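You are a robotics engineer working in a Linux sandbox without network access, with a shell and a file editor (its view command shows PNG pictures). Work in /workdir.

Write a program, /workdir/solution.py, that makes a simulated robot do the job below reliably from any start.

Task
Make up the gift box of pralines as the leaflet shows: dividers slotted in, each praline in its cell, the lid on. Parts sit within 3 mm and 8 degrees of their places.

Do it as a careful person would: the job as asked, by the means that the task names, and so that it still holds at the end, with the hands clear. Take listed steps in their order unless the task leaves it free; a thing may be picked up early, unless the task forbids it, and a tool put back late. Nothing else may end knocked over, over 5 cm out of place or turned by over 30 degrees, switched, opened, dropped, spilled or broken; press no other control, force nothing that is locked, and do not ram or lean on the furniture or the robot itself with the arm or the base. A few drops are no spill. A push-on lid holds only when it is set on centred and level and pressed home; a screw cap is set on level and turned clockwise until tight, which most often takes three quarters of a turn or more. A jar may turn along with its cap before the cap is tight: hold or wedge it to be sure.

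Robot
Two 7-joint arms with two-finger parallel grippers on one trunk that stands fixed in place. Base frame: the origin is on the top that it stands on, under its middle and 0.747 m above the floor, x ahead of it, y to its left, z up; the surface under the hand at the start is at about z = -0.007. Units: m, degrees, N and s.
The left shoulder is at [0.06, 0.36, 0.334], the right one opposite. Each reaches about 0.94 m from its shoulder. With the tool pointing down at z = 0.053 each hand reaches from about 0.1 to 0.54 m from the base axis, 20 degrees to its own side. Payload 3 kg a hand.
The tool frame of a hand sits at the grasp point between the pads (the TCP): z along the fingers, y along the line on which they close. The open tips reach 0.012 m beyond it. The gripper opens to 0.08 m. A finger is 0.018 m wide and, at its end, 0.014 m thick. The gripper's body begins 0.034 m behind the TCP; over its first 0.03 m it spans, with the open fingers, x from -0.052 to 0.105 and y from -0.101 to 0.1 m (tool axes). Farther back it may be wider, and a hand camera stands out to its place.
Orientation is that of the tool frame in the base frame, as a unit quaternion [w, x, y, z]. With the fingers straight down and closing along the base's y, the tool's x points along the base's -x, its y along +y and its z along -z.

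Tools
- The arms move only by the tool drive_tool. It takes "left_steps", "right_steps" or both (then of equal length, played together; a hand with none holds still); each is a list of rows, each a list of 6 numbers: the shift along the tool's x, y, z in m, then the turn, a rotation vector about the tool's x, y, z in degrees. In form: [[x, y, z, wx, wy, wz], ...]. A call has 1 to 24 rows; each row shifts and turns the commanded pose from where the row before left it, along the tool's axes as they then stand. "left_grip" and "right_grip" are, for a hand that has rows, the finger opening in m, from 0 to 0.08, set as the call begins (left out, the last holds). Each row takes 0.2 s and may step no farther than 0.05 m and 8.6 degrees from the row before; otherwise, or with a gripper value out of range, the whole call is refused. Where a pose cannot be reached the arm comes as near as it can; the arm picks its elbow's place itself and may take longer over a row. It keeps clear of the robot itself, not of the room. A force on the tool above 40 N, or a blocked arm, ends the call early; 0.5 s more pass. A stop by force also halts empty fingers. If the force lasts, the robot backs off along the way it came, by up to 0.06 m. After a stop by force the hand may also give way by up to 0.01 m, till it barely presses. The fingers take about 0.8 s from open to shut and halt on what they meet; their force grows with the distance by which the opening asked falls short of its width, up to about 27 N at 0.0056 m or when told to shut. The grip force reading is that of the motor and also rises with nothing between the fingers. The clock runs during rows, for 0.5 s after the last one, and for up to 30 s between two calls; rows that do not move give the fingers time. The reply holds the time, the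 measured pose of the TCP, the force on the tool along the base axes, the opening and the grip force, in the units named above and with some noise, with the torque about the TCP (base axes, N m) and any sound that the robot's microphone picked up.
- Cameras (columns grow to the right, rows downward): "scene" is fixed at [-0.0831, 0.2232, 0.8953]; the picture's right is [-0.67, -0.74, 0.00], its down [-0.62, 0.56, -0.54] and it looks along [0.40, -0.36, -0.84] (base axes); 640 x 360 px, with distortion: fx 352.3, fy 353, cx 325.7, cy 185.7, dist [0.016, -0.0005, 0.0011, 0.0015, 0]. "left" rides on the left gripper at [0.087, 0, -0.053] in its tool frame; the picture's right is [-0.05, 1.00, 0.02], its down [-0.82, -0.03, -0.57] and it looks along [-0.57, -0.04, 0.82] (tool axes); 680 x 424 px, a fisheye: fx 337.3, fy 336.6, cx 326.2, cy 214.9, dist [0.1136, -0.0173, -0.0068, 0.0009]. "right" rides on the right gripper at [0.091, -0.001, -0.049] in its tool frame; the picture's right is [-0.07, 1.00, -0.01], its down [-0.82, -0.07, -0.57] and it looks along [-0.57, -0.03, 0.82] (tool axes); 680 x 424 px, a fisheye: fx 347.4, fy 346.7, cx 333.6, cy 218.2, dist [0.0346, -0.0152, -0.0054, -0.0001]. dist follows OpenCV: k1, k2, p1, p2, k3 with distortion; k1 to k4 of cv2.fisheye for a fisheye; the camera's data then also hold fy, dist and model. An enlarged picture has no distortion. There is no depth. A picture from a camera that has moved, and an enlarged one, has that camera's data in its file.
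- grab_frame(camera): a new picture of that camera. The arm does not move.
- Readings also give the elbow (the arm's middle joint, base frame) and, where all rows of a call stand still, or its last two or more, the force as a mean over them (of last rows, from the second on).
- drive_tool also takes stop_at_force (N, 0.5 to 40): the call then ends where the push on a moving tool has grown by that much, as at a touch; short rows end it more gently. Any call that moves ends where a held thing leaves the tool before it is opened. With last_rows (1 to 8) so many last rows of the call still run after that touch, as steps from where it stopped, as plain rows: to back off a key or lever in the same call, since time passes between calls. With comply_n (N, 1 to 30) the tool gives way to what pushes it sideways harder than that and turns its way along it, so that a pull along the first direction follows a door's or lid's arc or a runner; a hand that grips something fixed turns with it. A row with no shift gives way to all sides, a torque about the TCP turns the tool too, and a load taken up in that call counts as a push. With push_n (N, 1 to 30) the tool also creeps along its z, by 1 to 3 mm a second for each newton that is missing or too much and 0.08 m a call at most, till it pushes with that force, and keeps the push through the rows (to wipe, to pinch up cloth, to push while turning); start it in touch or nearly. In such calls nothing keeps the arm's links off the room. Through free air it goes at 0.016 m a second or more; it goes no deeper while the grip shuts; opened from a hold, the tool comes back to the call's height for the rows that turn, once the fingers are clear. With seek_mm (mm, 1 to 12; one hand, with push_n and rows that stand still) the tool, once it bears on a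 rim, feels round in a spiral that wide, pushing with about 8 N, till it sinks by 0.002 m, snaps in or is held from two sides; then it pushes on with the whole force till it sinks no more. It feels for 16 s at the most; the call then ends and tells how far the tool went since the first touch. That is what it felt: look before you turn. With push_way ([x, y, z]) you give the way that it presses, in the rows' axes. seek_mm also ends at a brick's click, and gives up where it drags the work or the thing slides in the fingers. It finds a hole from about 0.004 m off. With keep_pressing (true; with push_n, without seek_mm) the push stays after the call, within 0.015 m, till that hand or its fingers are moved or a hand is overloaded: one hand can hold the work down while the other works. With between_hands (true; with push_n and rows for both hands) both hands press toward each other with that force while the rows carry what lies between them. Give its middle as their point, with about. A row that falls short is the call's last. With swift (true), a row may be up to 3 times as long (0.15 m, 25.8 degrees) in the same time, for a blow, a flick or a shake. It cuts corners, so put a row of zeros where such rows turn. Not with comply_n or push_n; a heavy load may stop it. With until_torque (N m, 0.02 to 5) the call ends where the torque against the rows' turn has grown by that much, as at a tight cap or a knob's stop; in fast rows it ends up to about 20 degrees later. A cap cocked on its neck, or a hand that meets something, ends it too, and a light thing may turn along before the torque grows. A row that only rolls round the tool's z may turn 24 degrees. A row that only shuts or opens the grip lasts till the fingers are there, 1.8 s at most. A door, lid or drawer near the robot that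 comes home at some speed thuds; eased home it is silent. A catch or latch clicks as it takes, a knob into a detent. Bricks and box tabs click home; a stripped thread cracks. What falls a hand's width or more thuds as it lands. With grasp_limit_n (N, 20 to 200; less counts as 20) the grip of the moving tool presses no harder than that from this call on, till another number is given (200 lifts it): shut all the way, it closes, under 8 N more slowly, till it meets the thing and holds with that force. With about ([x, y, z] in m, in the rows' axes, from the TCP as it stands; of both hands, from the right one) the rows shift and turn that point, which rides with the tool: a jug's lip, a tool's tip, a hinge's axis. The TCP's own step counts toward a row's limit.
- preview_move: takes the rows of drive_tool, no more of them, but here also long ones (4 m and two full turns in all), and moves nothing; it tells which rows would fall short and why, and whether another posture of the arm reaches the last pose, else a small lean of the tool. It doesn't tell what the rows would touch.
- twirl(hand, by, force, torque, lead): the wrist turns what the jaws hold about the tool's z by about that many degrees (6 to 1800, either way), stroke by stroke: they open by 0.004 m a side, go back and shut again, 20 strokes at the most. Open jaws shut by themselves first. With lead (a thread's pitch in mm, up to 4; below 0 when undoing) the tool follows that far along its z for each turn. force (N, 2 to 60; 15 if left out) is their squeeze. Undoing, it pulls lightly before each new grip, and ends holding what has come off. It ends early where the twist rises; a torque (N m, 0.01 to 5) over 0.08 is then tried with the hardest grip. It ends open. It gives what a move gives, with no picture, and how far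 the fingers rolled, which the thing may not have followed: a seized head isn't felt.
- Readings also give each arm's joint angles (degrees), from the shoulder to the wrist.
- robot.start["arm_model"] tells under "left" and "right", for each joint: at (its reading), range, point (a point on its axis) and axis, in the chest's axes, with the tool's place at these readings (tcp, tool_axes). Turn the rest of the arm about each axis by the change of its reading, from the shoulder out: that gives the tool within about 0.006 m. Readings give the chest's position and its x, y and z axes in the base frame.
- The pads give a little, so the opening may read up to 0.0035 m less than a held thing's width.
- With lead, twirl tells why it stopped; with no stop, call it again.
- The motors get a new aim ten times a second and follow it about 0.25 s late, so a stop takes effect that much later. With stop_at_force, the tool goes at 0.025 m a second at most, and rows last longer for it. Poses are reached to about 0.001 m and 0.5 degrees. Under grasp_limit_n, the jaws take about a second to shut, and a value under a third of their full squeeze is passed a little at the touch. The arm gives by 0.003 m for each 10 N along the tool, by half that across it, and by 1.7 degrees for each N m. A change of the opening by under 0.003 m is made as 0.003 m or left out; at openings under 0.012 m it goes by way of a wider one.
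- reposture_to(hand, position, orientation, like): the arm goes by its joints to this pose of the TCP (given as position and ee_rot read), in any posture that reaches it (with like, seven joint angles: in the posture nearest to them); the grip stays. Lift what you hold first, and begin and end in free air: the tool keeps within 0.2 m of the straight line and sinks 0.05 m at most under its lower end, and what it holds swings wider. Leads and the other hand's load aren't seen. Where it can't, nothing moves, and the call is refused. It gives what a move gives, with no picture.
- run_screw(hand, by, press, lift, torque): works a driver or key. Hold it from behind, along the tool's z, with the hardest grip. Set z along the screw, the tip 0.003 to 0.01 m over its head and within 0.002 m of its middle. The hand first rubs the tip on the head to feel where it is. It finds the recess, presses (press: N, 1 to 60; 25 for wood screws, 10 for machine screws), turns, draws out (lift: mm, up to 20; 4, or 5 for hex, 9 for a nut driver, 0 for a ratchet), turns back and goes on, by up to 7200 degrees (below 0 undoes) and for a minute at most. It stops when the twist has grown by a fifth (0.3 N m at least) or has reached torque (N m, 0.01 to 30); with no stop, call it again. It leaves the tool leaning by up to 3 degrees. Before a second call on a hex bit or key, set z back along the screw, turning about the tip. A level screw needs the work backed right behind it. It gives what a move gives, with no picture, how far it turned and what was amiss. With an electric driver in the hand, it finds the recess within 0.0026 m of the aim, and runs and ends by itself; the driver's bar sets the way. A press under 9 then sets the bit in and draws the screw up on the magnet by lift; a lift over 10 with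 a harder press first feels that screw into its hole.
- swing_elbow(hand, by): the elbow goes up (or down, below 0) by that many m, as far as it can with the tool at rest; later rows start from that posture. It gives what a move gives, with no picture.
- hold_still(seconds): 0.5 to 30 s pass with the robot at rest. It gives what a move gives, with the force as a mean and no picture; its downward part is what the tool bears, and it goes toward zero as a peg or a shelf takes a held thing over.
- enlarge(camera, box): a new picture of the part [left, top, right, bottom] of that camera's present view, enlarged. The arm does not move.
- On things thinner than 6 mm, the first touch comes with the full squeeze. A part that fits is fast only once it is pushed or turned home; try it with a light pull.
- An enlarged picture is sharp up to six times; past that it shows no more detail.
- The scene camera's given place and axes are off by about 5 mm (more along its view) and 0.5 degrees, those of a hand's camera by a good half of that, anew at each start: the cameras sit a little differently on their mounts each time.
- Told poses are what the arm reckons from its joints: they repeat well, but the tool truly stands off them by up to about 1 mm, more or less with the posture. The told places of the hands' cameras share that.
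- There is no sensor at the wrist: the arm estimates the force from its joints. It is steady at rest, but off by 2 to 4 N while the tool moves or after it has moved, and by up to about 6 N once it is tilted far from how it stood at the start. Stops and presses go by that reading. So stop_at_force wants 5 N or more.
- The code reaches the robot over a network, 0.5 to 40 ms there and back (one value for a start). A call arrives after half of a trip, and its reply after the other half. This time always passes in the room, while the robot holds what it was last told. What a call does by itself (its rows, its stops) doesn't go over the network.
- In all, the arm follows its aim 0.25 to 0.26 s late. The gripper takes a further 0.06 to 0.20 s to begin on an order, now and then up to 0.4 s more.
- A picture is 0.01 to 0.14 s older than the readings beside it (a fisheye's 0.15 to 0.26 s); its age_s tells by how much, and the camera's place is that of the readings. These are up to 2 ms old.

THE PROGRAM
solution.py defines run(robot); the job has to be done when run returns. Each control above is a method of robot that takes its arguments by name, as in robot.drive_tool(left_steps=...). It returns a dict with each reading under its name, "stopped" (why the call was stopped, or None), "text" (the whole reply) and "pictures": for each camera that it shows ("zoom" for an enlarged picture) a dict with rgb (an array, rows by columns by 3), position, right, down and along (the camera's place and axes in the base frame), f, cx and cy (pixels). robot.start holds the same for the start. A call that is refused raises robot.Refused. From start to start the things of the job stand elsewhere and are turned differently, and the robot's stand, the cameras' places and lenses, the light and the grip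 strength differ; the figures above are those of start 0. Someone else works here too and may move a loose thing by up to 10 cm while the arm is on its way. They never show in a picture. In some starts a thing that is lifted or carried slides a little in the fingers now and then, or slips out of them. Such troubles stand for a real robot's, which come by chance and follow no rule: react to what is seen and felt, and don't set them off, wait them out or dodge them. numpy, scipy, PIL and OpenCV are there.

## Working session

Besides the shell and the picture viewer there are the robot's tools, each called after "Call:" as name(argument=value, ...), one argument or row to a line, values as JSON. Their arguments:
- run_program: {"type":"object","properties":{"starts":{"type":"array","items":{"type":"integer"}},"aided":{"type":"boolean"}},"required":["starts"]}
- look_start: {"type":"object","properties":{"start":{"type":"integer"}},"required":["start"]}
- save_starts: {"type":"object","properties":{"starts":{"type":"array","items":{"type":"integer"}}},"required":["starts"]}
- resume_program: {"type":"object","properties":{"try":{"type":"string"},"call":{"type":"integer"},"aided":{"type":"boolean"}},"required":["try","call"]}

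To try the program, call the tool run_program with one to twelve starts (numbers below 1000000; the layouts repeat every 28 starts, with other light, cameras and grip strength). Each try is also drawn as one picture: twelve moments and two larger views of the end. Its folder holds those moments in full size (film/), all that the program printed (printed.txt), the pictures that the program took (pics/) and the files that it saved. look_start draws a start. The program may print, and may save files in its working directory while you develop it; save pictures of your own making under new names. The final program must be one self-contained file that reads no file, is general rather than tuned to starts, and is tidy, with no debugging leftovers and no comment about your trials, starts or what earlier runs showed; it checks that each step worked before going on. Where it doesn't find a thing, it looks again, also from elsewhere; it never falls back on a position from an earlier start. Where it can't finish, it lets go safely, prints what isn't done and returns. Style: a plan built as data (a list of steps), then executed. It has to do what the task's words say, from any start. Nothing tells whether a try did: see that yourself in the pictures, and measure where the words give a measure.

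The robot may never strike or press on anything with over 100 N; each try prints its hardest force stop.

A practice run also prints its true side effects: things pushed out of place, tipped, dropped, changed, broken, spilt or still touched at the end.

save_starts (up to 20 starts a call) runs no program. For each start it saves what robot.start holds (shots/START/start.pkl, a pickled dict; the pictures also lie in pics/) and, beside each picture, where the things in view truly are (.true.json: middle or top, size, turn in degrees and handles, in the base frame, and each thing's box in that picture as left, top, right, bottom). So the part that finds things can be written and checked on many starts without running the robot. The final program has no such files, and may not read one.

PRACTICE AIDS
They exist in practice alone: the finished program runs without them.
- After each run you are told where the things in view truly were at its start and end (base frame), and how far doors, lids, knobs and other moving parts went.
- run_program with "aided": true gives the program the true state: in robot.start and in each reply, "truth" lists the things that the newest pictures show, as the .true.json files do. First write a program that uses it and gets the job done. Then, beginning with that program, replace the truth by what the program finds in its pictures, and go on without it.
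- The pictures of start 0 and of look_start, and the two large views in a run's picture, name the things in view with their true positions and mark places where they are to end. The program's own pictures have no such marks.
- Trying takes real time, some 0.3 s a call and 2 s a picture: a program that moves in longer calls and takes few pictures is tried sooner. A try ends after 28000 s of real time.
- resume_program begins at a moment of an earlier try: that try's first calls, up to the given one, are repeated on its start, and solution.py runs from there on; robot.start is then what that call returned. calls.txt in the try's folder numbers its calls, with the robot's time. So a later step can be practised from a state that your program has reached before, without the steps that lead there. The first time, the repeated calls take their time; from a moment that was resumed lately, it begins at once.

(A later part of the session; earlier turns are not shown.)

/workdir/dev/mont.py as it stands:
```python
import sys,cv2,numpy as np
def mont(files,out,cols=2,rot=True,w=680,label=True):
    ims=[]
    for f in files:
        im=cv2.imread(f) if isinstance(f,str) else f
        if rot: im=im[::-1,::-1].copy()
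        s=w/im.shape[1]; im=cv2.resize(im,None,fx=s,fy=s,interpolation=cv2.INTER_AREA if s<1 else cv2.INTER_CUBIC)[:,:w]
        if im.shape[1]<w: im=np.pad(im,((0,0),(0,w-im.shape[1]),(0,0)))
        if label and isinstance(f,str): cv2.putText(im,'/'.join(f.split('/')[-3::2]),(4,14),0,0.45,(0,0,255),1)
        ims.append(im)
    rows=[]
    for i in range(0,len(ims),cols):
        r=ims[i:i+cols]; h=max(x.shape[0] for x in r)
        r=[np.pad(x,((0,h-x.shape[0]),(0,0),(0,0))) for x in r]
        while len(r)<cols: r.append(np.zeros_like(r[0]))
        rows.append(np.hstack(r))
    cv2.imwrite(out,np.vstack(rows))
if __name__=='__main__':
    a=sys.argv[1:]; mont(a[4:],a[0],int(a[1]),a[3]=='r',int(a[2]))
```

```bash
cd /workdir; cat src/i_job.py; cat dev/hook.py dev/log.py
```

```text
# ---------------------------------------------------------------- keeping track of the work

HIGH, RISE = 0.38, 0.045
REST = np.array([-35.0, -25, 0, 140, 0, 65, -35])
ALONG_PADS = np.array([1, 0, 1, 0, 1, 0])
LEANS = (0, 12, -10, 22, -18, 32, 42)
AHEAD, LEFT, RIGHT = (0.35, 0.08), (0.38, 0.36), (0.3, -0.25)
LOOKOUTS = (AHEAD, LEFT, RIGHT, (0.55, 0.2), (0.45, -0.4), (0.3, 0.55), (0.25, -0.5), (0.55, -0.1))


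class Part:
    def __init__(self, name, pose, scale):
        self.name, self.kind, self.pose, self.body = name, KINDS[name], pose, KINDS[name].body * scale


def level(pose):
    return flat(*pose[:3, 3], yaw_of(pose))


class Bench:
    """The two hands, and where the things were last seen."""

    def __init__(self, robot):
        self.hands = [Hand(robot, side) for side in ("left", "right")]
        self.hand = self.hands[0]
        self.table, self.scale = 0.0, 1.0
        self.box = self.rack = self.leaflet = None
        self.tray, self.drawn = RIGHT, set()
        self.loose, self.racked, self.done = [], dict.fromkeys(range(len(RACK_SEATS))), []

    def sized(self, pose):
        return frame(pose[:3, 3] * self.scale, pose[:3, :3])

    def seat(self, step):
        return self.sized(flat(*step.seat))

    def other(self, hand):
        return self.hands[hand is self.hands[0]]

    def room(self, hand):
        blocks = [(part.pose, body) for part in self.loose for body in [part.body] + [BOW * self.scale] * (part.name == "lid")]
        if self.box is not None:
            blocks.append((self.box, block(131, 51, 0, 30) * self.scale))
            blocks += [(self.box @ self.seat(step), body * self.scale) for step in self.done if step.name == "lid" for body in (LID, BOW)]
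        if self.leaflet is not None:
            blocks.append((self.leaflet.pose @ LEAFLET_FACE, LEAFLET * self.leaflet.scale * [1.02, 1.02, 35]))
        return Room(hand.side, self.other(hand).posture if hand is self.hand else REST, self.table, blocks, hand.balked)

    def take_up(self, hand):
        """Work with this hand from now on; the other one goes out of the way."""
        if hand is not self.hand:
            self.hand.travel(REST, self.room(self.hand))
            self.hand = hand
        if hand.mount is hand.told_mount and hand.held is None:
            hand.calibrate()

    def handiest(self, hand, poses, rise):
        """The awkwardness, the posture and the number of the pose that a hand gets over most easily."""
        room, best = self.room(hand), (np.inf, None, None)
        for k, pose in enumerate(poses):
            q, cost = room.stances(pose, rise)
            cost = cost + length(q - hand.posture) / 100
            if cost.min(initial=np.inf) < best[0]:
                best = cost.min(), q[cost.argmin()], k
        return best

    def go_over(self, poses, rise):
        _, posture, k = self.handiest(self.hand, poses, rise)
        if posture is None:
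            raise Setback(f"the {self.hand.side} hand does not reach the place")
        self.hand.travel(posture, self.room(self.hand))
        return k

    def view(self, place, distance, yaws=range(-90, 91, 30), leans=(-3, -15)):
        """A picture of a place, as a rule from nearly straight above it, taken by an empty hand."""
        cameras = [flat(*place[:2], self.table, yaw) @ DOWN @ turned(1, lean) @ turned(2, 90) @ frame((0, 0.15 * distance, -distance))
                   for yaw in yaws for lean in leans]
        options = [(*self.handiest(hand, [camera @ inverse(hand.mount) for camera in cameras], 0), hand)
                   for hand in self.hands if hand.held is None]
        _, posture, _, hand = min(options, key=lambda option: option[0] + (option[3] is not self.hand))
        if posture is None:
            raise Setback("no camera gets over the place")
        self.take_up(hand)
        hand.travel(posture, self.room(hand))
        hand.grip(0.08)
        shot = hand.look()
        if self.leaflet is not None:
            shot.screens.append((self.leaflet.pose @ LEAFLET_FACE, [LEAFLET * self.leaflet.scale]))
        return shot

    def views(self, *places):
        """Pictures from high up, first of the given places, then all over the table."""
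        for place in dict.fromkeys([*(tuple(place[:2]) for place in places), *LOOKOUTS]):
            try:
                yield self.view(place, 0.45), place
            except Setback as setback:
                print(f"a view was left out: {setback}")

    def on_table(self, fit):
        return flat(*fit.pose[:2, 3], self.table, yaw_of(fit.pose))

    def survey(self):
        for hand in self.hands:
            hand.move(raised(hand.pose, max(HIGH - hand.pose[2, 3], 0)))
        self.take_up(self.other(self.hand))
        fits = []
        for y in (-0.17, -0.35, 0.02):
            fits.append(find_leaflet(self.view((0.56, y), 0.58, (0,), (-28, -33)), self.table - 0.005))
            if is_good(fits[-1], 0.53):
                break
        self.leaflet = best_of(fits)
        self.find_box()
        self.find_dividers()
        self.find_lid()
        self.find_pralines()

    def find_box(self):
        """Find the box; the first time, two views of it also give the things' scale and the table's height."""
        for shot, place in self.views(AHEAD if self.box is None else self.box[:2, 3]):
            fit = find_flat(shot, BOX_STENCIL, box_outline, 0.012, self.table, self.scale, place, 0.25)
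            if not is_good(fit, 0.35):
                continue
            heights = []
            for distance in (0.45, 0.22)[self.box is not None:]:
                shot = self.view(fit.pose[:2, 3], distance)
                shot = self.hand.look_closer(shot, carry(fit.pose, corners_of(FLANGE) * fit.scale))
                fit = track(shot, box_shape, level(fit.pose), fit.scale, [0.004, 0.004, 0.01, 0.4, 0.4, 1, 0])
                heights.append((shot.eye[2], (shot.eye[2] - fit.pose[2, 3]) / fit.scale))
            if not is_good(fit, 0.45):
                continue
            if self.box is None:
                self.scale, self.table = np.polyfit(*np.transpose(heights)[::-1], 1)
            about_face = self.box is not None and self.box[:3, 0] @ fit.pose[:3, 0] < 0
            self.box = self.on_table(fit) @ turned(2, 180 * about_face)
            return
        raise Setback("the box was not found")

    def find_dividers(self):
        seats = list(self.racked)
        for shot, place in self.views(LEFT if self.rack is None else self.rack[:2, 3]):
            fit = find_flat(shot, rack_stencil(seats), rack_shape(seats), 0.014, self.table, self.scale, place, 0.3, True)
            if is_good(fit, 0.42):
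                self.loose = [part for part in self.loose if "divider" not in part.name]
                self.rack = self.on_table(fit)
                self.racked = {k: Part("short divider" if k else "long divider", self.rack @ self.sized(RACK_SEATS[k]), self.scale) for k in seats}
                self.loose += self.racked.values()
                return
        raise Setback("the dividers were not found")

    def note_rack(self, pose):
        self.rack = level(pose)
        for k, divider in self.racked.items():
            divider.pose = level(pose @ self.sized(RACK_SEATS[k]))

    def find_lid(self):
        for shot, place in self.views(*[part.pose[:2, 3] for part in self.loose if part.name == "lid"], LEFT):
            fit = find_flat(shot, LID_STENCIL, lid_shape, 0.03, self.table, self.scale, place, 0.33)
            if is_good(fit, 0.7):
                self.loose = [part for part in self.loose if part.name != "lid"] + [Part("lid", self.on_table(fit), self.scale)]
                return
        raise Setback("the lid was not found")

    def find_pralines(self):
        wanted = {flavour: 2 - [step.name for step in self.done].count(flavour) for flavour in FLAVOURS}
        found = []
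        for shot, place in self.views(self.tray, np.add(self.tray, (0.08, -0.08))):
            shot.screens.append((self.box, [block(127, 47, 0, 31) * self.scale]))
            found += find_pralines(shot, self.table + TRAY_FLOOR, self.scale, place, 0.33)
            pralines = []
            for _, flavour, pose in sorted(found, key=lambda entry: -entry[0]):
                if ([part.name for part in pralines].count(flavour) < wanted[flavour]
                        and all(apart(pose, part.pose)[0] > 0.018 for part in pralines)):
                    pralines.append(Part(flavour, pose, self.scale))
            self.loose = [part for part in self.loose if part.name not in FLAVOURS] + pralines
            if len(pralines) == sum(wanted.values()):
                self.tray = np.median([part.pose[:2, 3] for part in pralines], 0)
                return


# ---------------------------------------------------------------- carrying the plan out

class Job(Bench):
    def hold(self, along, tips, lean):
        """The tool's pose in the frame of a part that it holds across its length."""
        tool = DOWN @ turned(1, lean) @ frame((0, 0, -6 * MM))
        lowest = carry(tool, np.array([[5, 0, 12.4], [9, 0, 9.5], [-5, 0, 12.4], [-9, 0, 9.5]]) * MM)[:, 2].min()
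        return frame((along * MM * self.scale, 0, tips * MM * self.scale - lowest)) @ tool

    def finger_room(self, part, tool, others):
        """How far the open fingers stay from the pralines round a part."""
        middles = [pose[:3, 3] + [0, 0, 0.02] for pose in others if apart(pose, part.pose)[0] > 0.015]
        local = np.abs(carry(inverse(tool), np.reshape(middles, (-1, 3))))
        beyond = np.abs(local[:, :2] - [0, part.kind.gape * self.scale / 2 + 0.007]) - [0.009, 0.007]
        return length(np.maximum(beyond, 0)).min(initial=1) - 0.013 * self.scale

    def choose(self, step):
        """The handiest way to do a step: the part, the hand, its pose in the part's frame and its posture."""
        kind, seat = KINDS[step.name], self.box @ self.seat(step)
        pralines = [part.pose for part in self.loose if part.name in FLAVOURS]
        options = sorted(((abs(lean) / 12 + 0.4 * k + 0.5 * (hand is not self.hand), hand, self.hold(*hold, lean))
                          for hand in self.hands for lean in LEANS for k, hold in enumerate(kind.holds)), key=lambda option: option[0])
        least, best = np.inf, None
        for penalty, hand, hold in options:
            if penalty + 1.5 > least:
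                break
            room = self.room(hand)
            ends, end_cost = map(np.concatenate, zip(*(room.stances(seat @ turned(2, kind.turns[0] + turn) @ hold, RISE) for turn in kind.seat_turns)))
            if penalty + end_cost.min(initial=np.inf) + 1.5 >= least:
                continue
            for part, turn in itertools.product([part for part in self.loose if part.name == step.name], kind.turns):
                grasp = turned(2, turn) @ hold
                crowding = max(0.007 - self.finger_room(part, part.pose @ grasp, pralines), 0) / 0.002
                q, cost = room.stances(part.pose @ grasp, RISE)
                cost += penalty + crowding ** 2 + length(q - hand.posture) / 250 + (end_cost + length(q[:, None] - ends) / 120).min(1)
                if cost.min(initial=np.inf) < least:
                    least, best = cost.min(), (part, hand, grasp, q[cost.argmin()])
        if best is None:
            raise Setback(f"no hand reaches both a {step.name} and its place")
        return best

    def leeway(self, pose):
        """The most room, up to what is enough, that a hand can have as it holds a short divider at a pose."""
        kind, best = KINDS["short divider"], 0
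        rooms = [Room(hand.side, REST, self.table, []) for hand in self.hands]
        for lean, hold, turn, room in itertools.product(LEANS, kind.holds, kind.turns, rooms):
            if best < 0.012:
                best = room.gaps(room.stances(pose @ turned(2, turn) @ self.hold(*hold, lean), RISE)[0]).min(1).max(initial=best)
        return min(best, 0.012)

    def make_room(self, name, carrier, seats):
        """Where the rack or the box stands too near the robot, draw it away, once, by the divider held in it."""
        def merit(shift):
            return min(self.leeway(carrier @ frame((shift, 0, 0)) @ self.sized(seat)) for seat in seats) - 0.05 * abs(shift)

        if name in self.drawn or not seats or merit(0) > 0.007:
            return carrier
        self.drawn.add(name)
        shift = frame(max((0.025, -0.025, 0.04, -0.04), key=merit) * carrier[:3, 0])
        self.hand.move(shift @ self.hand.aim, pace=0.003, stop_at_force=10)
        return shift @ carrier

    def see_part(self, shot, part):
        """Bring a loose part's pose up to date; False if it is not where it was."""
        if part in self.racked.values():
            fit = track(shot, rack_shape(list(self.racked)), self.rack, self.scale, [0.003, 0.003, 0.001, 0.3, 0.3, 1, 0])
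            if fit.score < 0.45:
                return False
            self.note_rack(fit.pose)
            return True
        fit = track(shot, part.kind.shape, part.pose, self.scale, [0.003, 0.003, 0.0007, 0.3, 0.3, 0 if part.name in FLAVOURS else 1, 0])
        if fit.score < 0.5:
            return False
        part.pose = level(fit.pose)
        return True

    def see_held(self, shot):
        """Measure how the part lies in the hand; it can only have slid along the pads."""
        hand = self.hand
        shape = moved(hand.held.kind.shape, frame(inverse(hand.grasp)[:3, 3] / self.scale, hand.grasp[:3, :3].T))
        slide = nudge(step_of(hand.in_hand @ hand.grasp) * ALONG_PADS)
        fit = track(shot, shape, shot.tool @ slide, self.scale, [0.001, 0.0003, 0.0007, 0.1, 0.4, 0.2, 0])
        hand.in_hand = (inverse(shot.tool) @ fit.pose if fit.score > 0.4 else slide) @ inverse(hand.grasp)

    def contents(self, box):
        return [(box @ self.seat(step), [KINDS[step.name].body * self.scale]) for step in self.done]

    def see_box(self, shot, screen):
        fit = track(shot, box_shape, self.box, self.scale, [0.002, 0.002, 0.001, 0.3, 0.3, 1, 0], [*self.contents(self.box), screen])
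        if fit.score < 0.45:
            raise Setback("the box is not where it was")
        self.box = level(fit.pose)
        return fit.pose

    def pick(self, step):
        part, hand, grasp, posture = self.choose(step)
        self.take_up(hand)
        hand.grip(part.kind.gape * self.scale)
        hand.travel(posture, self.room(hand))
        for rise in (RISE, 0.02):
            hand.move(raised(part.pose @ grasp, rise))
            if not self.see_part(hand.look(), part):
                raise Setback(f"the {part.name} is not where it was")
        hand.move(part.pose @ grasp, pace=0.005, stop_at_force=7)
        if apart(hand.pose, part.pose @ grasp)[0] > 0.003:
            raise Setback(f"the fingers met something over the {part.name}")
        if part.name in FLAVOURS:
            hand.pinch(part.kind.width * self.scale)
        else:
            hand.grip(0)
        if not hand.is_holding() or abs(hand.opening - part.kind.width) > 0.001 + 0.2 * part.kind.width:
            raise Setback(f"the fingers missed the {part.name}")
        self.loose.remove(part)
        self.racked = {k: divider for k, divider in self.racked.items() if divider is not part}
        hand.held, hand.grasp = part, turned(2, part.kind.turns[0] + 180 - yaw_of(grasp)) @ grasp
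        hand.in_hand = inverse(hand.pose) @ part.pose @ grasp @ inverse(hand.grasp)
        if part.name == "short divider":
            self.note_rack(self.make_room("rack", self.rack, [RACK_SEATS[k] for k in (1, 5) if k in self.racked]))
        hand.move(raised(hand.aim, RISE), pace=0.01)
        self.see_held(hand.look())

    def way_in(self, part):
        """A part's poses in its seat's frame as it goes in. A divider's near end goes in first, up to the wall."""
        rim = (RIM - FLOOR) * self.scale
        if "divider" not in part.name:
            return [frame((0, 0, rim + 0.006)), frame((0, 0, -0.001 * (part.name == "lid")))]
        heel, up = frame((part.body[0, 0], 0, 0)), 7 if part.name == "short divider" else 3.5
        return [frame((shift * MM, 0, height)) @ heel @ turned(1, -lean) @ inverse(heel) for shift, height, lean in (
            (2.2, rim + 0.005, up), (2.2, rim - 0.005, up), (2, rim - 0.005, up), (-0.5, rim - 0.005, up),
            (-1, rim - 0.005, 0), (-0.5, -0.001, 0))]

    def place(self, step):
        hand, part = self.hand, self.hand.held
        seats = [self.seat(step) @ turned(2, turn) for turn in part.kind.seat_turns]
        seat = seats[self.go_over([self.box @ seat @ inverse(hand.in_hand) for seat in seats], RISE)]
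        box, way = self.box, self.way_in(part)
        for pose in (frame((0, 0, RISE)), way[0]):
            hand.move(box @ seat @ pose @ inverse(hand.in_hand), pace=0.01)
            shot = hand.look()
            self.see_held(shot)
            box = self.see_box(shot, (shot.tool @ hand.in_hand, [part.body]))
        hand.move(*(box @ seat @ pose @ inverse(hand.in_hand) for pose in way), pace=0.002, stop_at_force=7)
        if not hand.is_holding():
            raise Setback(f"the {part.name} slipped out")
        if (inverse(box @ seat) @ hand.pose @ hand.in_hand)[2, 3] > 0.004:
            raise Setback(f"the {part.name} did not go down into its place")
        if step.name == "long divider":
            self.box = self.make_room("box", self.box, [flat(x * CELL, 0, FLOOR, 90) for x in (-2, 2)])
        hand.grip(hand.opening + 0.01)
        hand.held = None
        hand.move(raised(hand.aim, RISE), pace=0.01)
        self.verify(step, seat)
        self.done.append(step)

    def verify(self, step, seat):
        kind = KINDS[step.name]
        shot = self.hand.look() if step.name in FLAVOURS else self.view(carry(self.box @ seat, (0, 0.08, 0)), 0.22)
        box = self.box if step.name == "lid" else self.see_box(shot, (self.box @ seat, [kind.body * self.scale]))
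        track(shot, kind.shape, box @ seat, self.scale, [0.001, 0.001, 0.001, 0.5, 0.5, 0.5, 0], self.contents(box) + [(box, BOX_SIDES * self.scale)] * (step.name != "lid"))

    def recover(self, step):
        """Get the hand clear and look anew at what a step needs."""
        hand = self.hand
        hand.pause()
        if hand.held is not None and not hand.is_holding():
            hand.held = None
            self.dropped(step)
        if hand.held is None:
            hand.grip(hand.opening + 0.008)
        hand.move(raised(hand.aim, RISE), pace=0.01)
        self.find_box()
        if hand.held is None:
            (self.find_pralines if step.name in FLAVOURS else self.find_lid if step.name == "lid" else self.find_dividers)()

    def carry_out(self, step):
        for attempt in range(3):
            try:
                if attempt:
                    self.recover(step)
                holders = [hand for hand in self.hands if hand.held is not None]
                if holders:
                    self.take_up(holders[0])
                else:
                    self.pick(step)
                return self.place(step)
            except Setback as setback:
                print(f"{step.name}: {setback}")
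        raise Setback("gave up")


def run(robot):
    job = Job(robot)
    job.survey()
    for step in make_plan():
        job.carry_out(step)


# ======== dev hooks
import pickle, time, traceback
_DBG=open('dbg.txt','w')
_print=print
def dbg(*a): _print(*a,file=_DBG,flush=True)
def _ps(f): return 'p %s yaw %.2f tilt %s s %.4f score %.2f share %.2f doubt %s'%((f.pose[:3,3]*1000).round(1),yaw_of(f.pose),np.degrees(f.pose[:2,2]).round(2),f.scale,f.score,f.share,(f.doubt*[1e3,1e3,1e3,1,1,1,100]).round(2)[:6])
np.set_printoptions(suppress=True,linewidth=200,precision=4)
_track,_run,_L=track,run,[None]
def track(shot,shape,pose,scale,slack,screens=()):
    import sys
    f=_track(shot,shape,pose,scale,slack,screens); fr=sys._getframe(1)
    while fr.f_code.co_name in ('<genexpr>','<listcomp>','best_of'): fr=fr.f_back
    who=fr.f_code.co_name
    if not who.startswith('find_') or who=='find_box':
        dbg('   #%d'%(_L[0]._n-1),who,_ps(f) if who!='see_held' else '%s score %.2f'%((step_of(inverse(shot.tool)@f.pose)*[1e3,1e3,1e3,1,1,1]).round(1),f.score))
        with open('fits.pkl','ab') as o: pickle.dump((_L[0]._n-1,who,pose,scale,slack,tuple(f),shot.camera,shot.tool,shot.opening),o)
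    return f
def _wrap(cls,name):
    old=getattr(cls,name)
    def new(self,*a,**k):
        dbg('#%d %s %s'%(_L[0]._n,name,' '.join(x.name for x in a if isinstance(x,(Step,Part)))),'cpu %.0f'%time.process_time())
        try: r=old(self,*a,**k)
        except Setback as e:
            dbg('!! #%d %s: %s'%(_L[0]._n-1,name,e)); raise
        if name=='survey': dbg('scale %.4f table %.4f'%(self.scale,self.table),'leaflet',_ps(self.leaflet),[p.name[:2] for p in self.loose])
        if name=='make_room' and apart(r,a[1])[0]>.001: dbg('!! shifted %.3f'%apart(r,a[1])[0])
        if name=='choose': dbg('   ',r[1].side,r[0].pose[:3,3],'lean %.0f'%np.degrees(np.arcsin(r[2][2,0])),r[3].round())
        return r
    setattr(cls,name,new)
for _n in ('survey','pick','place','choose','recover','find_box','find_dividers','find_lid','find_pralines','stand_up','search_for','regrip','hand_over','make_room'):
    if hasattr(Job,_n): _wrap(Job,_n)
def run(robot):
    _L[0]=robot=Logged(robot)
    try: _run(robot)
    except Exception as e:
        _print('END:',repr(e)[:80]); dbg(traceback.format_exc())
        for c in ('left','right','scene'): robot.grab_frame(camera=c)
        robot.hold_still(seconds=2)
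        for c in ('left','right','scene'): robot.grab_frame(camera=c)
    dbg('END cpu %.0f'%time.process_time())
def print(*a): dbg('PRINT #%d'%(_L[0]._n-1),*a)
_is_good=is_good
def is_good(fit,score):
    import sys
    dbg('   #%d'%(_L[0]._n-1),'good?',sys._getframe(1).f_code.co_name,_ps(fit)[:90] if fit.pose is not None else None); return _is_good(fit,score)

class Skip(Exception): pass
def _dropped(self,step):
    dbg('!! DROPPED',step.name,self.hand.pose[:3,3]); p=self.hand.pose[:3,3].copy(); self.hand.move(raised(self.hand.aim,RISE))
    self.view(p,.35); self.view(p+[0,.06,0],.22); raise Skip
Job.dropped=_dropped
_carry=Job.carry_out
def _carry_out(self,step):
    try: _carry(self,step)
    except Skip: pass
    except Setback:
        dbg('!! GAVE UP',step.name)
        if self.hand.held is not None: raise
Job.carry_out=_carry_out
import pickle
class Logged:
    def __init__(s,robot):
        s._r=robot; s.start=robot.start; s.Refused=robot.Refused; s.log=[]; s._n=0
        s._add('start',{},robot.start)
    def _add(s,name,kw,r):
        r=dict(r); r['pictures']={c:{k:v for k,v in p.items() if k!='rgb'} for c,p in r.get('pictures',{}).items()}
        with open('log.pkl','ab') as f: pickle.dump((s._n,name,kw,r),f)
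        s._n+=1
    def __getattr__(s,name):
        def call(**kw):
            try: r=getattr(s._r,name)(**kw)
            except s.Refused as e:
                s._add(name,kw,{'refused':str(e)}); raise
            s._add(name,kw,r); return r
        return call
```

```bash
cd /workdir; echo; cat dev/judge.py dev/ov.py dev/calls.py dev/ed.py; ls runs* 2>/dev/null | tail -20; ls
```

```text
"""judge.py run : last true place of every part relative to the box (aided runs)"""
from lib import *
for run in sorted(glob.glob('runs/'+sys.argv[1]+'*')):
    L,P=load(run); last={}; s=None
    plan=make_plan()
    for n,name,kw,r in L:
        tr=r.get('truth') or []
        b=[t for t in tr if 'praline box' in t['name']]
        if b: box=b[0]; s=max(box['size'])/.2612
        if not tr or s is None: continue
        B=flat(*box['centre'][:2],box['centre'][2]-box['size'][2]/2,box['yaw'])
        if not b and not any('lid' in t['name'] for t in tr): continue
        for t in tr:
            p=carry(inverse(B),t['centre'])
            for k,st in enumerate(plan):
                if st.name.split()[0] in t['name'] and t is not box and 'praline box' not in t['name'] and (b or st.name=='lid'):
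                    d=p-np.array(st.seat[:3])*s-[0,0,t['size'][2]/2]
                    if length(d[:2])<.019: last[k]=(n,d*1e3,t.get('tilt',0),(t['yaw']-box['yaw']+45)%90-45)
    print(run[5:],'scale %.3f'%s,[l.split()[1] for l in open(run+'/dbg.txt') if l.startswith('scale')],' '.join((plan[k].name[:2]+('%.1f'%length(last[k][1][:2])+('z%.0f'%last[k][1][2] if abs(last[k][1][2])>1.4 or k==18 else '')+('t%d'%last[k][2] if last[k][2] else '') if k in last else ':NONE')) for k in range(19)))
"""ov.py run cols width x0 y0 x1 y1 calls... : crops with the logged fits drawn -> v/a.png"""
from lib import *
def fits_of(run):
    F=[]
    with open(run+'/fits.pkl','rb') as f:
        while True:
            try: F.append(pickle.load(f))
            except EOFError: return F
def shot_of(B,e): p=B[max(k for k in B if k<=e[0])]; rgb(p); return Shot(p,e[7],inverse(e[7])@e[6],e[8])
def opened(name):
    run=glob.glob('runs/'+name+('*' if len(name)<4 else ''))[0]; L,P=load(run); return L,{p['n']:p for p in P.values()},fits_of(run)
def sheet(ims,cols):
    while len(ims)%cols: ims.append(ims[0]*0)
    cv2.imwrite('v/a.png',np.vstack([np.hstack(ims[i:i+cols]) for i in range(0,len(ims),cols)]))
def cut(s,fits,w,x0,y0,x1,y1,text=''):
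    k=w/(x1-x0); im=overlay(s,fits,k,False)[int(y0*k):int(y0*k)+int((y1-y0)*k),int(x0*k):int(x0*k)+w]
    return label(im[::-1,::-1].copy(),text)
if __name__=='__main__':
    L,B,F=opened(sys.argv[1]); cols,w,x0,y0,x1,y1=map(int,sys.argv[2:8])
    sheet([cut(shot_of(B,[e for e in F if e[0]==n][0]),[Fit(*e[5]) for e in F if e[0]==n],w,x0,y0,x1,y1,n) for n in [min((e[0] for e in F),key=lambda k:abs(k-int(a))) for a in sys.argv[8:]]],cols)
def around(s,fits,p,half,w,text=''):
    u,v=np.clip(s.pixels(np.asarray(p)).astype(int),half,[680-half,424-half]); return cv2.resize(cut(s,fits,w,u-half,v-half,u+half,v+half,text),(w,w))
"""calls.py run first last : short print of calls"""
from lib import *
run=glob.glob('runs/'+sys.argv[1]+'*')[0]; a,b=int(sys.argv[2]),int(sys.argv[3])
L,P=load(run)
for n,name,kw,r in L:
    if not a<=n<=b: continue
    if 'refused' in r: print(n,name,'REFUSED',r['refused'][:150]); continue
    if 'left_position' not in r: print(n,name,kw.get('camera')); continue
    s=kw.get('hand') or ('left' if 'left_steps' in kw else 'right')
    rows=np.array(kw.get(s+'_steps',np.zeros((0,6))))
    T=toolpose(r,s)
    print(n,name[:5],s[0],len(rows),(rows.sum(0)*[1e3,1e3,1e3,1,1,1]).round(1) if len(rows) else '',{k[-5:]:round(v,4) for k,v in kw.items() if isinstance(v,(int,float))},'->',(T[:3,3]*1e3).round(1),'F',np.round(r[s+'_force'],0),'o',r[s+'_opening'],(r['stopped'] or '')[:60], np.round(r[s+'_joint angles']) if len(sys.argv)>4 else '')
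def sub(path, old, new):
    path='/workdir/'+path; s=open(path).read(); assert s.count(old)==1,(path,s.count(old),old); open(path,'w').write(s.replace(old,new))
def span(path, first, after, new):
    path='/workdir/'+path; s=open(path).read(); a=s.index(first); b=s.index(after,a+1) if after else len(s); open(path,'w').write(s[:a]+new+s[b:])
022_start9
023_start3
024_start13
024_start27
024_start3
024_start5
025_start13
025_start5
026_start13
026_start18
026_start5
026_start9
027_start1
027_start9
028_start13
028_start18
028_start5
029_start1
029_start5
029_start9
dev
mk.sh
pics
runs
shots
solution.py
src
start0
v
```

View /workdir/start0/pics/000_scene.png

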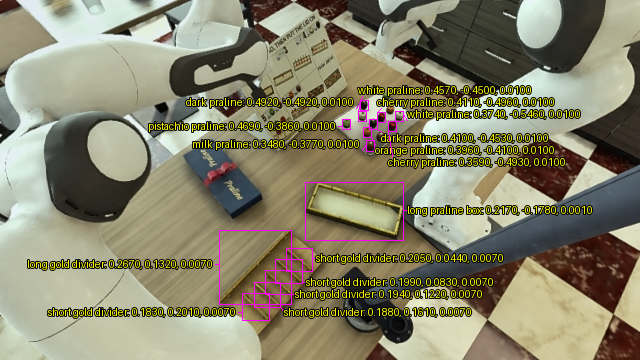

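```bash
cd /workdir; cp -r src src_bak_029; cat dev/lib.py dev/t_dry.py dev/t_survey.py dev/replay.py; sed -n 1,36p dev/off.py
```

```text
import os; os.environ['OMP_NUM_THREADS']=os.environ['OPENBLAS_NUM_THREADS']='1'
import sys,glob,os,pickle,time
sys.path.insert(0,'/workdir/dev')
from off import load, rgb
from mont import mont
from scipy.optimize import least_squares
for _f in sorted(glob.glob('/workdir/src/*.py')): exec(compile(open(_f).read(),_f,'exec'))
np.set_printoptions(suppress=True,linewidth=170,precision=4)
def toolpose(r,side):
    q=r[side+'_ee_rot']; return frame(r[side+'_position'],Rotation.from_quat([*q[1:],q[0]]).as_matrix())
def shot(p,corr=np.eye(4)):
    rgb(p); s=p['cam']; t=toolpose(p['last'],s); return Shot(p,t,corr@inverse(t)@told_camera(p),p['last'][s+'_opening'])
def survey(i):
    L,P=load(glob.glob(f'/workdir/runs/00[678]_start{112+i}')[0]); return list({(t['name'],tuple(t['centre'])):t for e in L for t in e[3].get('truth',[])}.values()),[P[k] for k in sorted(P)]
def tonepic(t):
    return np.clip(np.exp(t@np.linalg.inv(TONES))-25,0,255).astype(np.uint8)[...,::-1].copy()
def label(im,s): cv2.putText(im,str(s),(4,14),0,0.45,(0,0,255),1); return im
def overlay(s,fits,k=2,rot=True):
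    im=cv2.resize(np.clip(s.smooth,0,255).astype(np.uint8)[...,::-1],None,fx=k,fy=k,interpolation=cv2.INTER_CUBIC)
    for f in fits:
        if f.marks is None: continue
        uv=s.pixels(carry(f.pose,f.marks[0]*f.scale))
        for u,w in zip(uv,f.marks[3]): cv2.circle(im,tuple(((u+.5)*k*16-8).astype(int).tolist()),16,(0,255,0) if w>.5 else (255,0,255),-1,cv2.LINE_AA,4)
    return im[::-1,::-1].copy() if rot else im
def ps(f): return 'p %s yaw %.2f tilt %s s %.4f score %.2f doubt %s'%((f.pose[:3,3]*1000).round(1),yaw_of(f.pose),np.degrees(f.pose[:2,2]).round(2),f.scale,f.score,(f.doubt*[1e3,1e3,1e3,1,1,1,100]).round(2))
if os.path.exists('/workdir/v/a.png'): os.remove('/workdir/v/a.png')
def fitdims(views,make,dims,fixed,rounds=3,mirror=(0,1),pw=1.0):
    """views: (shot,pose,scale,slack); dims name->mm, the name starts with its axis"""
    dims=dict(dims); free=[k for k in dims if k not in fixed]
    for it in range(rounds):
        sh=make(dims); fits=[track(s,sh,p,sc,sl) for s,p,sc,sl in views]
        n=len(free); H=np.eye(n)*pw; g=np.zeros(n)
        for (s,p,sc,sl),f in zip(views,fits):
            if f.marks is None: continue
            pts,uv,nr,w=f.marks
            def res(d,m):
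                q=pts.copy()
                for k,x in zip(free,d):
                    a='xyz'.index(k[0])
                    for sg in ((1,-1) if a in mirror else (1,)): q[np.abs(pts[:,a]*1000-sg*dims[k])<1e-6,a]+=sg*x*MM
                return dot(s.pixels(carry(f.pose@nudge(m*np.array(sl)),q*f.scale*(1+m[6]*sl[6])))-uv,nr)
            r=res(np.zeros(n),np.zeros(7))
            A=np.stack([(res(.01*e,np.zeros(7))-r)*100 for e in np.eye(n)],1); B=np.stack([(res(np.zeros(n),.01*e)-r)*100 for e in np.eye(7)],1)
            Wb=B*w[:,None]; Wa=A*w[:,None]; K=np.linalg.inv(B.T@Wb+np.eye(7))
            H+=A.T@Wa-Wa.T@B@K@Wb.T@A; g+=Wa.T@r-Wa.T@B@K@Wb.T@r
        d=-np.linalg.solve(H,g)
        for k,x in zip(free,d): dims[k]+=x
    sd=np.sqrt(np.diag(np.linalg.inv(H)))
    print(' '.join('%s=%.2f(%.2f)'%(k,dims[k],e) for k,e in zip(free,sd)),'score',np.round([f.score for f in fits],2))
    return dims,fits
def back(s,uv,z,pose=np.eye(4)):
    r=least_squares(lambda p: s.pixels(np.r_[p,z])-uv, s.eye[:2]+s.camera[:2,2]*.1); return carry(inverse(pose),np.r_[r.x,z])
"""kinematic dry run of the whole plan on the 28 layouts"""
from lib import *
import json
from multiprocessing import Pool
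LY=pickle.load(open('dev/layouts.pkl','rb'))
def true_pralines(i):
    T,_=survey(i); out={}
    for t in T:
        if t['name'].endswith(' praline'): out[(t['name'].split()[0],round(t['centre'][0],2),round(t['centre'][1],2))]=t['centre']
    res=[]
    for k,c in out.items():
        if all(length(np.subtract(c,o[1]))>.01 for o in res): res.append((k[0],c))
    for r in sorted(LY[i]['pralines'],key=lambda r:-r[2]):
        c=r[4][:3,3]
        if len(res)<12 and all(length(np.subtract(c,o[1])[:2])>.02 for o in res) and min(length(np.subtract(c,o[1])[:2]) for o in res)<.08:
            res.append(([f for f in FLAVOURS if [n for n,_ in res].count(f)<2][0],c))
    return res
class FH(Hand):
    def __init__(s,side): s.side=side; s.held=s.in_hand=None; s.balked=[]; s.posture=REST.copy(); s.opening=.03
    def travel(s,goal,room):
        for a in range(6):
            w=room.path(s.posture,goal,s.load(),a)
            if w is not None: s.posture=goal; STAT.append((a,len(list(corners_on(w))),room.gaps(goal)[:16].min())); return
        s.balked.append(goal); raise Setback('noway')
def one(i):
    global STAT; STAT=[]; t0=time.process_time()
    d=LY[i]; j=Job.__new__(Job); j.hands=[FH('left'),FH('right')]; j.hand=j.hands[1]; j.table,j.scale,j.box,j.rack=d['z'],d['scale'],d['box'],d['rack']; j.done=[]
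    j.leaflet=Fit(d['leaflet'],1.08,1,1,None,None) if i!=13 else None
    j.loose=[Part('short divider' if k else 'long divider',j.rack@j.sized(RACK_SEATS[k]),j.scale) for k in range(6)]+[Part('lid',d['lid'],j.scale)]+[Part(n,flat(c[0],c[1],j.table+.004),j.scale) for n,c in true_pralines(i)]
    out=[]
    for step in make_plan():
        try:
            part,h,g,q=j.choose(step); j.take_up(h); h.travel(q,j.room(h)); j.loose.remove(part)
            g=turned(2,part.kind.turns[0]+180-yaw_of(g))@g
            h.held,h.in_hand=part,inverse(g)
            j.go_over([j.box@j.seat(step)@turned(2,t)@g for t in part.kind.seat_turns],RISE); h.held=None; j.done.append(step)
            out.append(h.side[0]+('%d'%round(-np.degrees(np.arcsin(-g[2,0])))).replace('0','',int(abs(g[2,0])<.01))+('@%d'%round(g[0,3]*1e3/j.scale) if 'long' in part.name else ''))
        except Setback as e: out.append('!'+str(e)[:8]); j.hand.held=None
    S=np.array(STAT)
    return '%2d %s | retry %d calls %d gap %.0f cpu %.0f'%(i,''.join(out),(S[:,0]>0).sum(),S[:,1].sum(),S[:,2].min()*1e3,time.process_time()-t0)
if __name__=='__main__':
    for t in Pool(2).map(one,[int(a) for a in sys.argv[1:]] or range(28)): print(t)
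from lib import *
from multiprocessing import Pool
def one(i):
    cv2.setNumThreads(1)
    T,P=survey(i); C={}
    for k in (2,5):
        s=shot(P[k]); s.screens=[]; f=track(s,pads_shape(.08),s.tool,1,[.004,.003,.004,.3,.3,.3,0]); C[P[k]['cam']]=inverse(f.pose)@s.tool
    S=lambda k: shot(P[k],C[P[k]['cam']])
    tb=[t for t in T if 'box' in t['name']][0]; tl=[t for t in T if 'long gold' in t['name']][0]
    z=tb['foot_top_z'][0]; sc=tb['size'][0]/.2625; t0=time.time()
    b=find_flat(S(7),BOX_STENCIL,box_shape,.012,-.005,1,(.3,0),.3); t1=time.time()
    r=find_flat(S(0),rack_stencil(range(6)),rack_shape(range(6)),.014,z,sc,(.3,.3),.33,True); t2=time.time()
    l=[find_flat(S(k),LID_STENCIL,lid_shape,.03,z,sc,(.5,.3),.3) for k in (0,7)]; t3=time.time()
    e=find_leaflet(S(9),z); t4=time.time()
    s=S(3); s.screens.append((e.pose@LEAFLET_FACE,[LEAFLET*1.05])); pr=find_pralines(s,z+.004,sc,(.3,-.3),.38)
    tp=[t for t in T if t['name'].endswith(' praline')]
    rec=[]
    for f in pr:
        d=[length(f.pose[:2,3]-t['centre'][:2]) for t in tp]; j=np.argmin(d)
        rec.append((tp[j]['name'].split()[0] if d[j]<.01 else '?',d[j],f.score,praline_tones(s,f.pose,f.scale),f.pose))
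    lg=carry(r.pose,RACK_SEATS[0][:3,3]*r.scale)
    txt='%2d box %.2f %4.1f rack %.2f %4.1f lid %.2f %.2f %4.1f leaf %.2f s%.2f (%.2f %.2f %4.0f) pral %d/%d err %.1f min %.2f others %s'%(i,b.score,1e3*length(b.pose[:2,3]-tb['centre'][:2]),r.score,1e3*length(lg[:2]-tl['centre'][:2]),l[0].score,l[1].score,1e3*apart(l[0].pose,l[1].pose)[0],e.score,e.scale/sc,*e.pose[:2,3],yaw_of(e.pose),sum(x[0]!='?' for x in rec),len(tp),1e3*max(x[1] for x in rec if x[0]!='?'),min(x[2] for x in rec if x[0]!='?'),' '.join('%d'%(100*v) for v in sorted([x[2] for x in rec if x[0]=='?'])[::-1]))
    if i==0: txt+=' t %s'%np.diff([t0,t1,t2,t3,t4,time.time()]).round(1)
    return txt,dict(z=z,scale=sc,box=flat(*tb['centre'][:2],z,tb['yaw']),rack=r.pose,lid=best_of(l).pose,leaflet=e.pose,pralines=rec)
if __name__=='__main__':
    R=Pool(2).map(one,range(28))
    for t,_ in R: print(t)
    pickle.dump([d for _,d in R],open('dev/layouts.pkl','wb'))
"""replay.py run : runs solution.py (with hooks) against the logged replies of a run, in /tmp/replay"""
import os; os.environ['OMP_NUM_THREADS']=os.environ['OPENBLAS_NUM_THREADS']='1'
import sys,glob,runpy,shutil
sys.path.insert(0,'/workdir/dev')
from off import load,rgb
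class Diverged(BaseException): pass
class Replay:
    class Refused(Exception): pass
    def __init__(s,run): s.L,_=load(run); s.start=s.L[0][3]; s.k=0
    def __getattr__(s,name):
        def call(**kw):
            s.k+=1
            if s.k>=len(s.L) or s.L[s.k][1]!=name: raise Diverged('call %d of %d: %s'%(s.k,len(s.L),name))
            r=s.L[s.k][3]
            if 'refused' in r: raise s.Refused(r['refused'])
            r=dict(r); r['pictures']={c:dict(p) for c,p in r['pictures'].items()}
            for p in r['pictures'].values(): rgb(p)
            return r
        return call
if __name__=='__main__':
    R=Replay(glob.glob('/workdir/runs/'+sys.argv[1])[0]); d='/tmp/replay'+sys.argv[2] if len(sys.argv)>2 else '/tmp/replay'
    shutil.rmtree(d,True); os.mkdir(d); os.chdir(d)
    try: runpy.run_path('/workdir/solution.py')['run'](R); print('replayed to the end')
    except Diverged as e: print('diverged at',e)
import pickle,glob,os,sys,cv2,numpy as np
from scipy.spatial.transform import Rotation as Rot
np.set_printoptions(suppress=True,linewidth=170,precision=4)
def load(run):
    """log entries with the pictures put back"""
    L=[]
    with open(f'{run}/log.pkl','rb') as f:
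        while True:
            try: L.append(pickle.load(f))
            except EOFError: break
    files=sorted([f for f in glob.glob(f'{run}/pics/*.png') if not os.path.basename(f).startswith('000')],key=lambda f:int(os.path.basename(f).split('_')[0]))
    k=0; out={}
    last=None
    for n,name,kw,r in L:
        if 'left_position' in r: last=r
        for c,p in r.get('pictures',{}).items():
            if name=='start': p['file']=f'{run}/pics/000_{c}.png'
            elif k<len(files):
                p['file']=files[k]; k+=1
                p['cam']=kw['camera']; p['reply']=r; p['last']=last; p['n']=n; out[int(os.path.basename(p['file']).split('_')[0])]=p
    return L,out
def rgb(p):
    if 'rgb' not in p: p['rgb']=cv2.imread(p['file'])[:,:,::-1].copy()
    return p['rgb']
def proj(p,X):
    c=(X-p['position'])@np.array([p['right'],p['down'],p['along']]).T
    return c[...,:2]/c[...,2:]*p['f']+[p['cx'],p['cy']]
def crop(p,x0,y0,w,h,s=4,grid=10):
    im=cv2.resize(rgb(p)[y0:y0+h,x0:x0+w,::-1],None,fx=s,fy=s,interpolation=cv2.INTER_CUBIC)
    for x in range((x0//grid+1)*grid,x0+w,grid):
        X=int((x-x0+.5)*s); cv2.line(im,(X,0),(X,6),(255,255,0)); 
        if x%(2*grid)==0: cv2.putText(im,str(x),(X-10,18),0,.35,(255,255,0))
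    for y in range((y0//grid+1)*grid,y0+h,grid):
        Y=int((y-y0+.5)*s); cv2.line(im,(0,Y),(6,Y),(255,255,0))
        if y%(2*grid)==0: cv2.putText(im,str(y),(8,Y+4),0,.35,(255,255,0))
    return im
```

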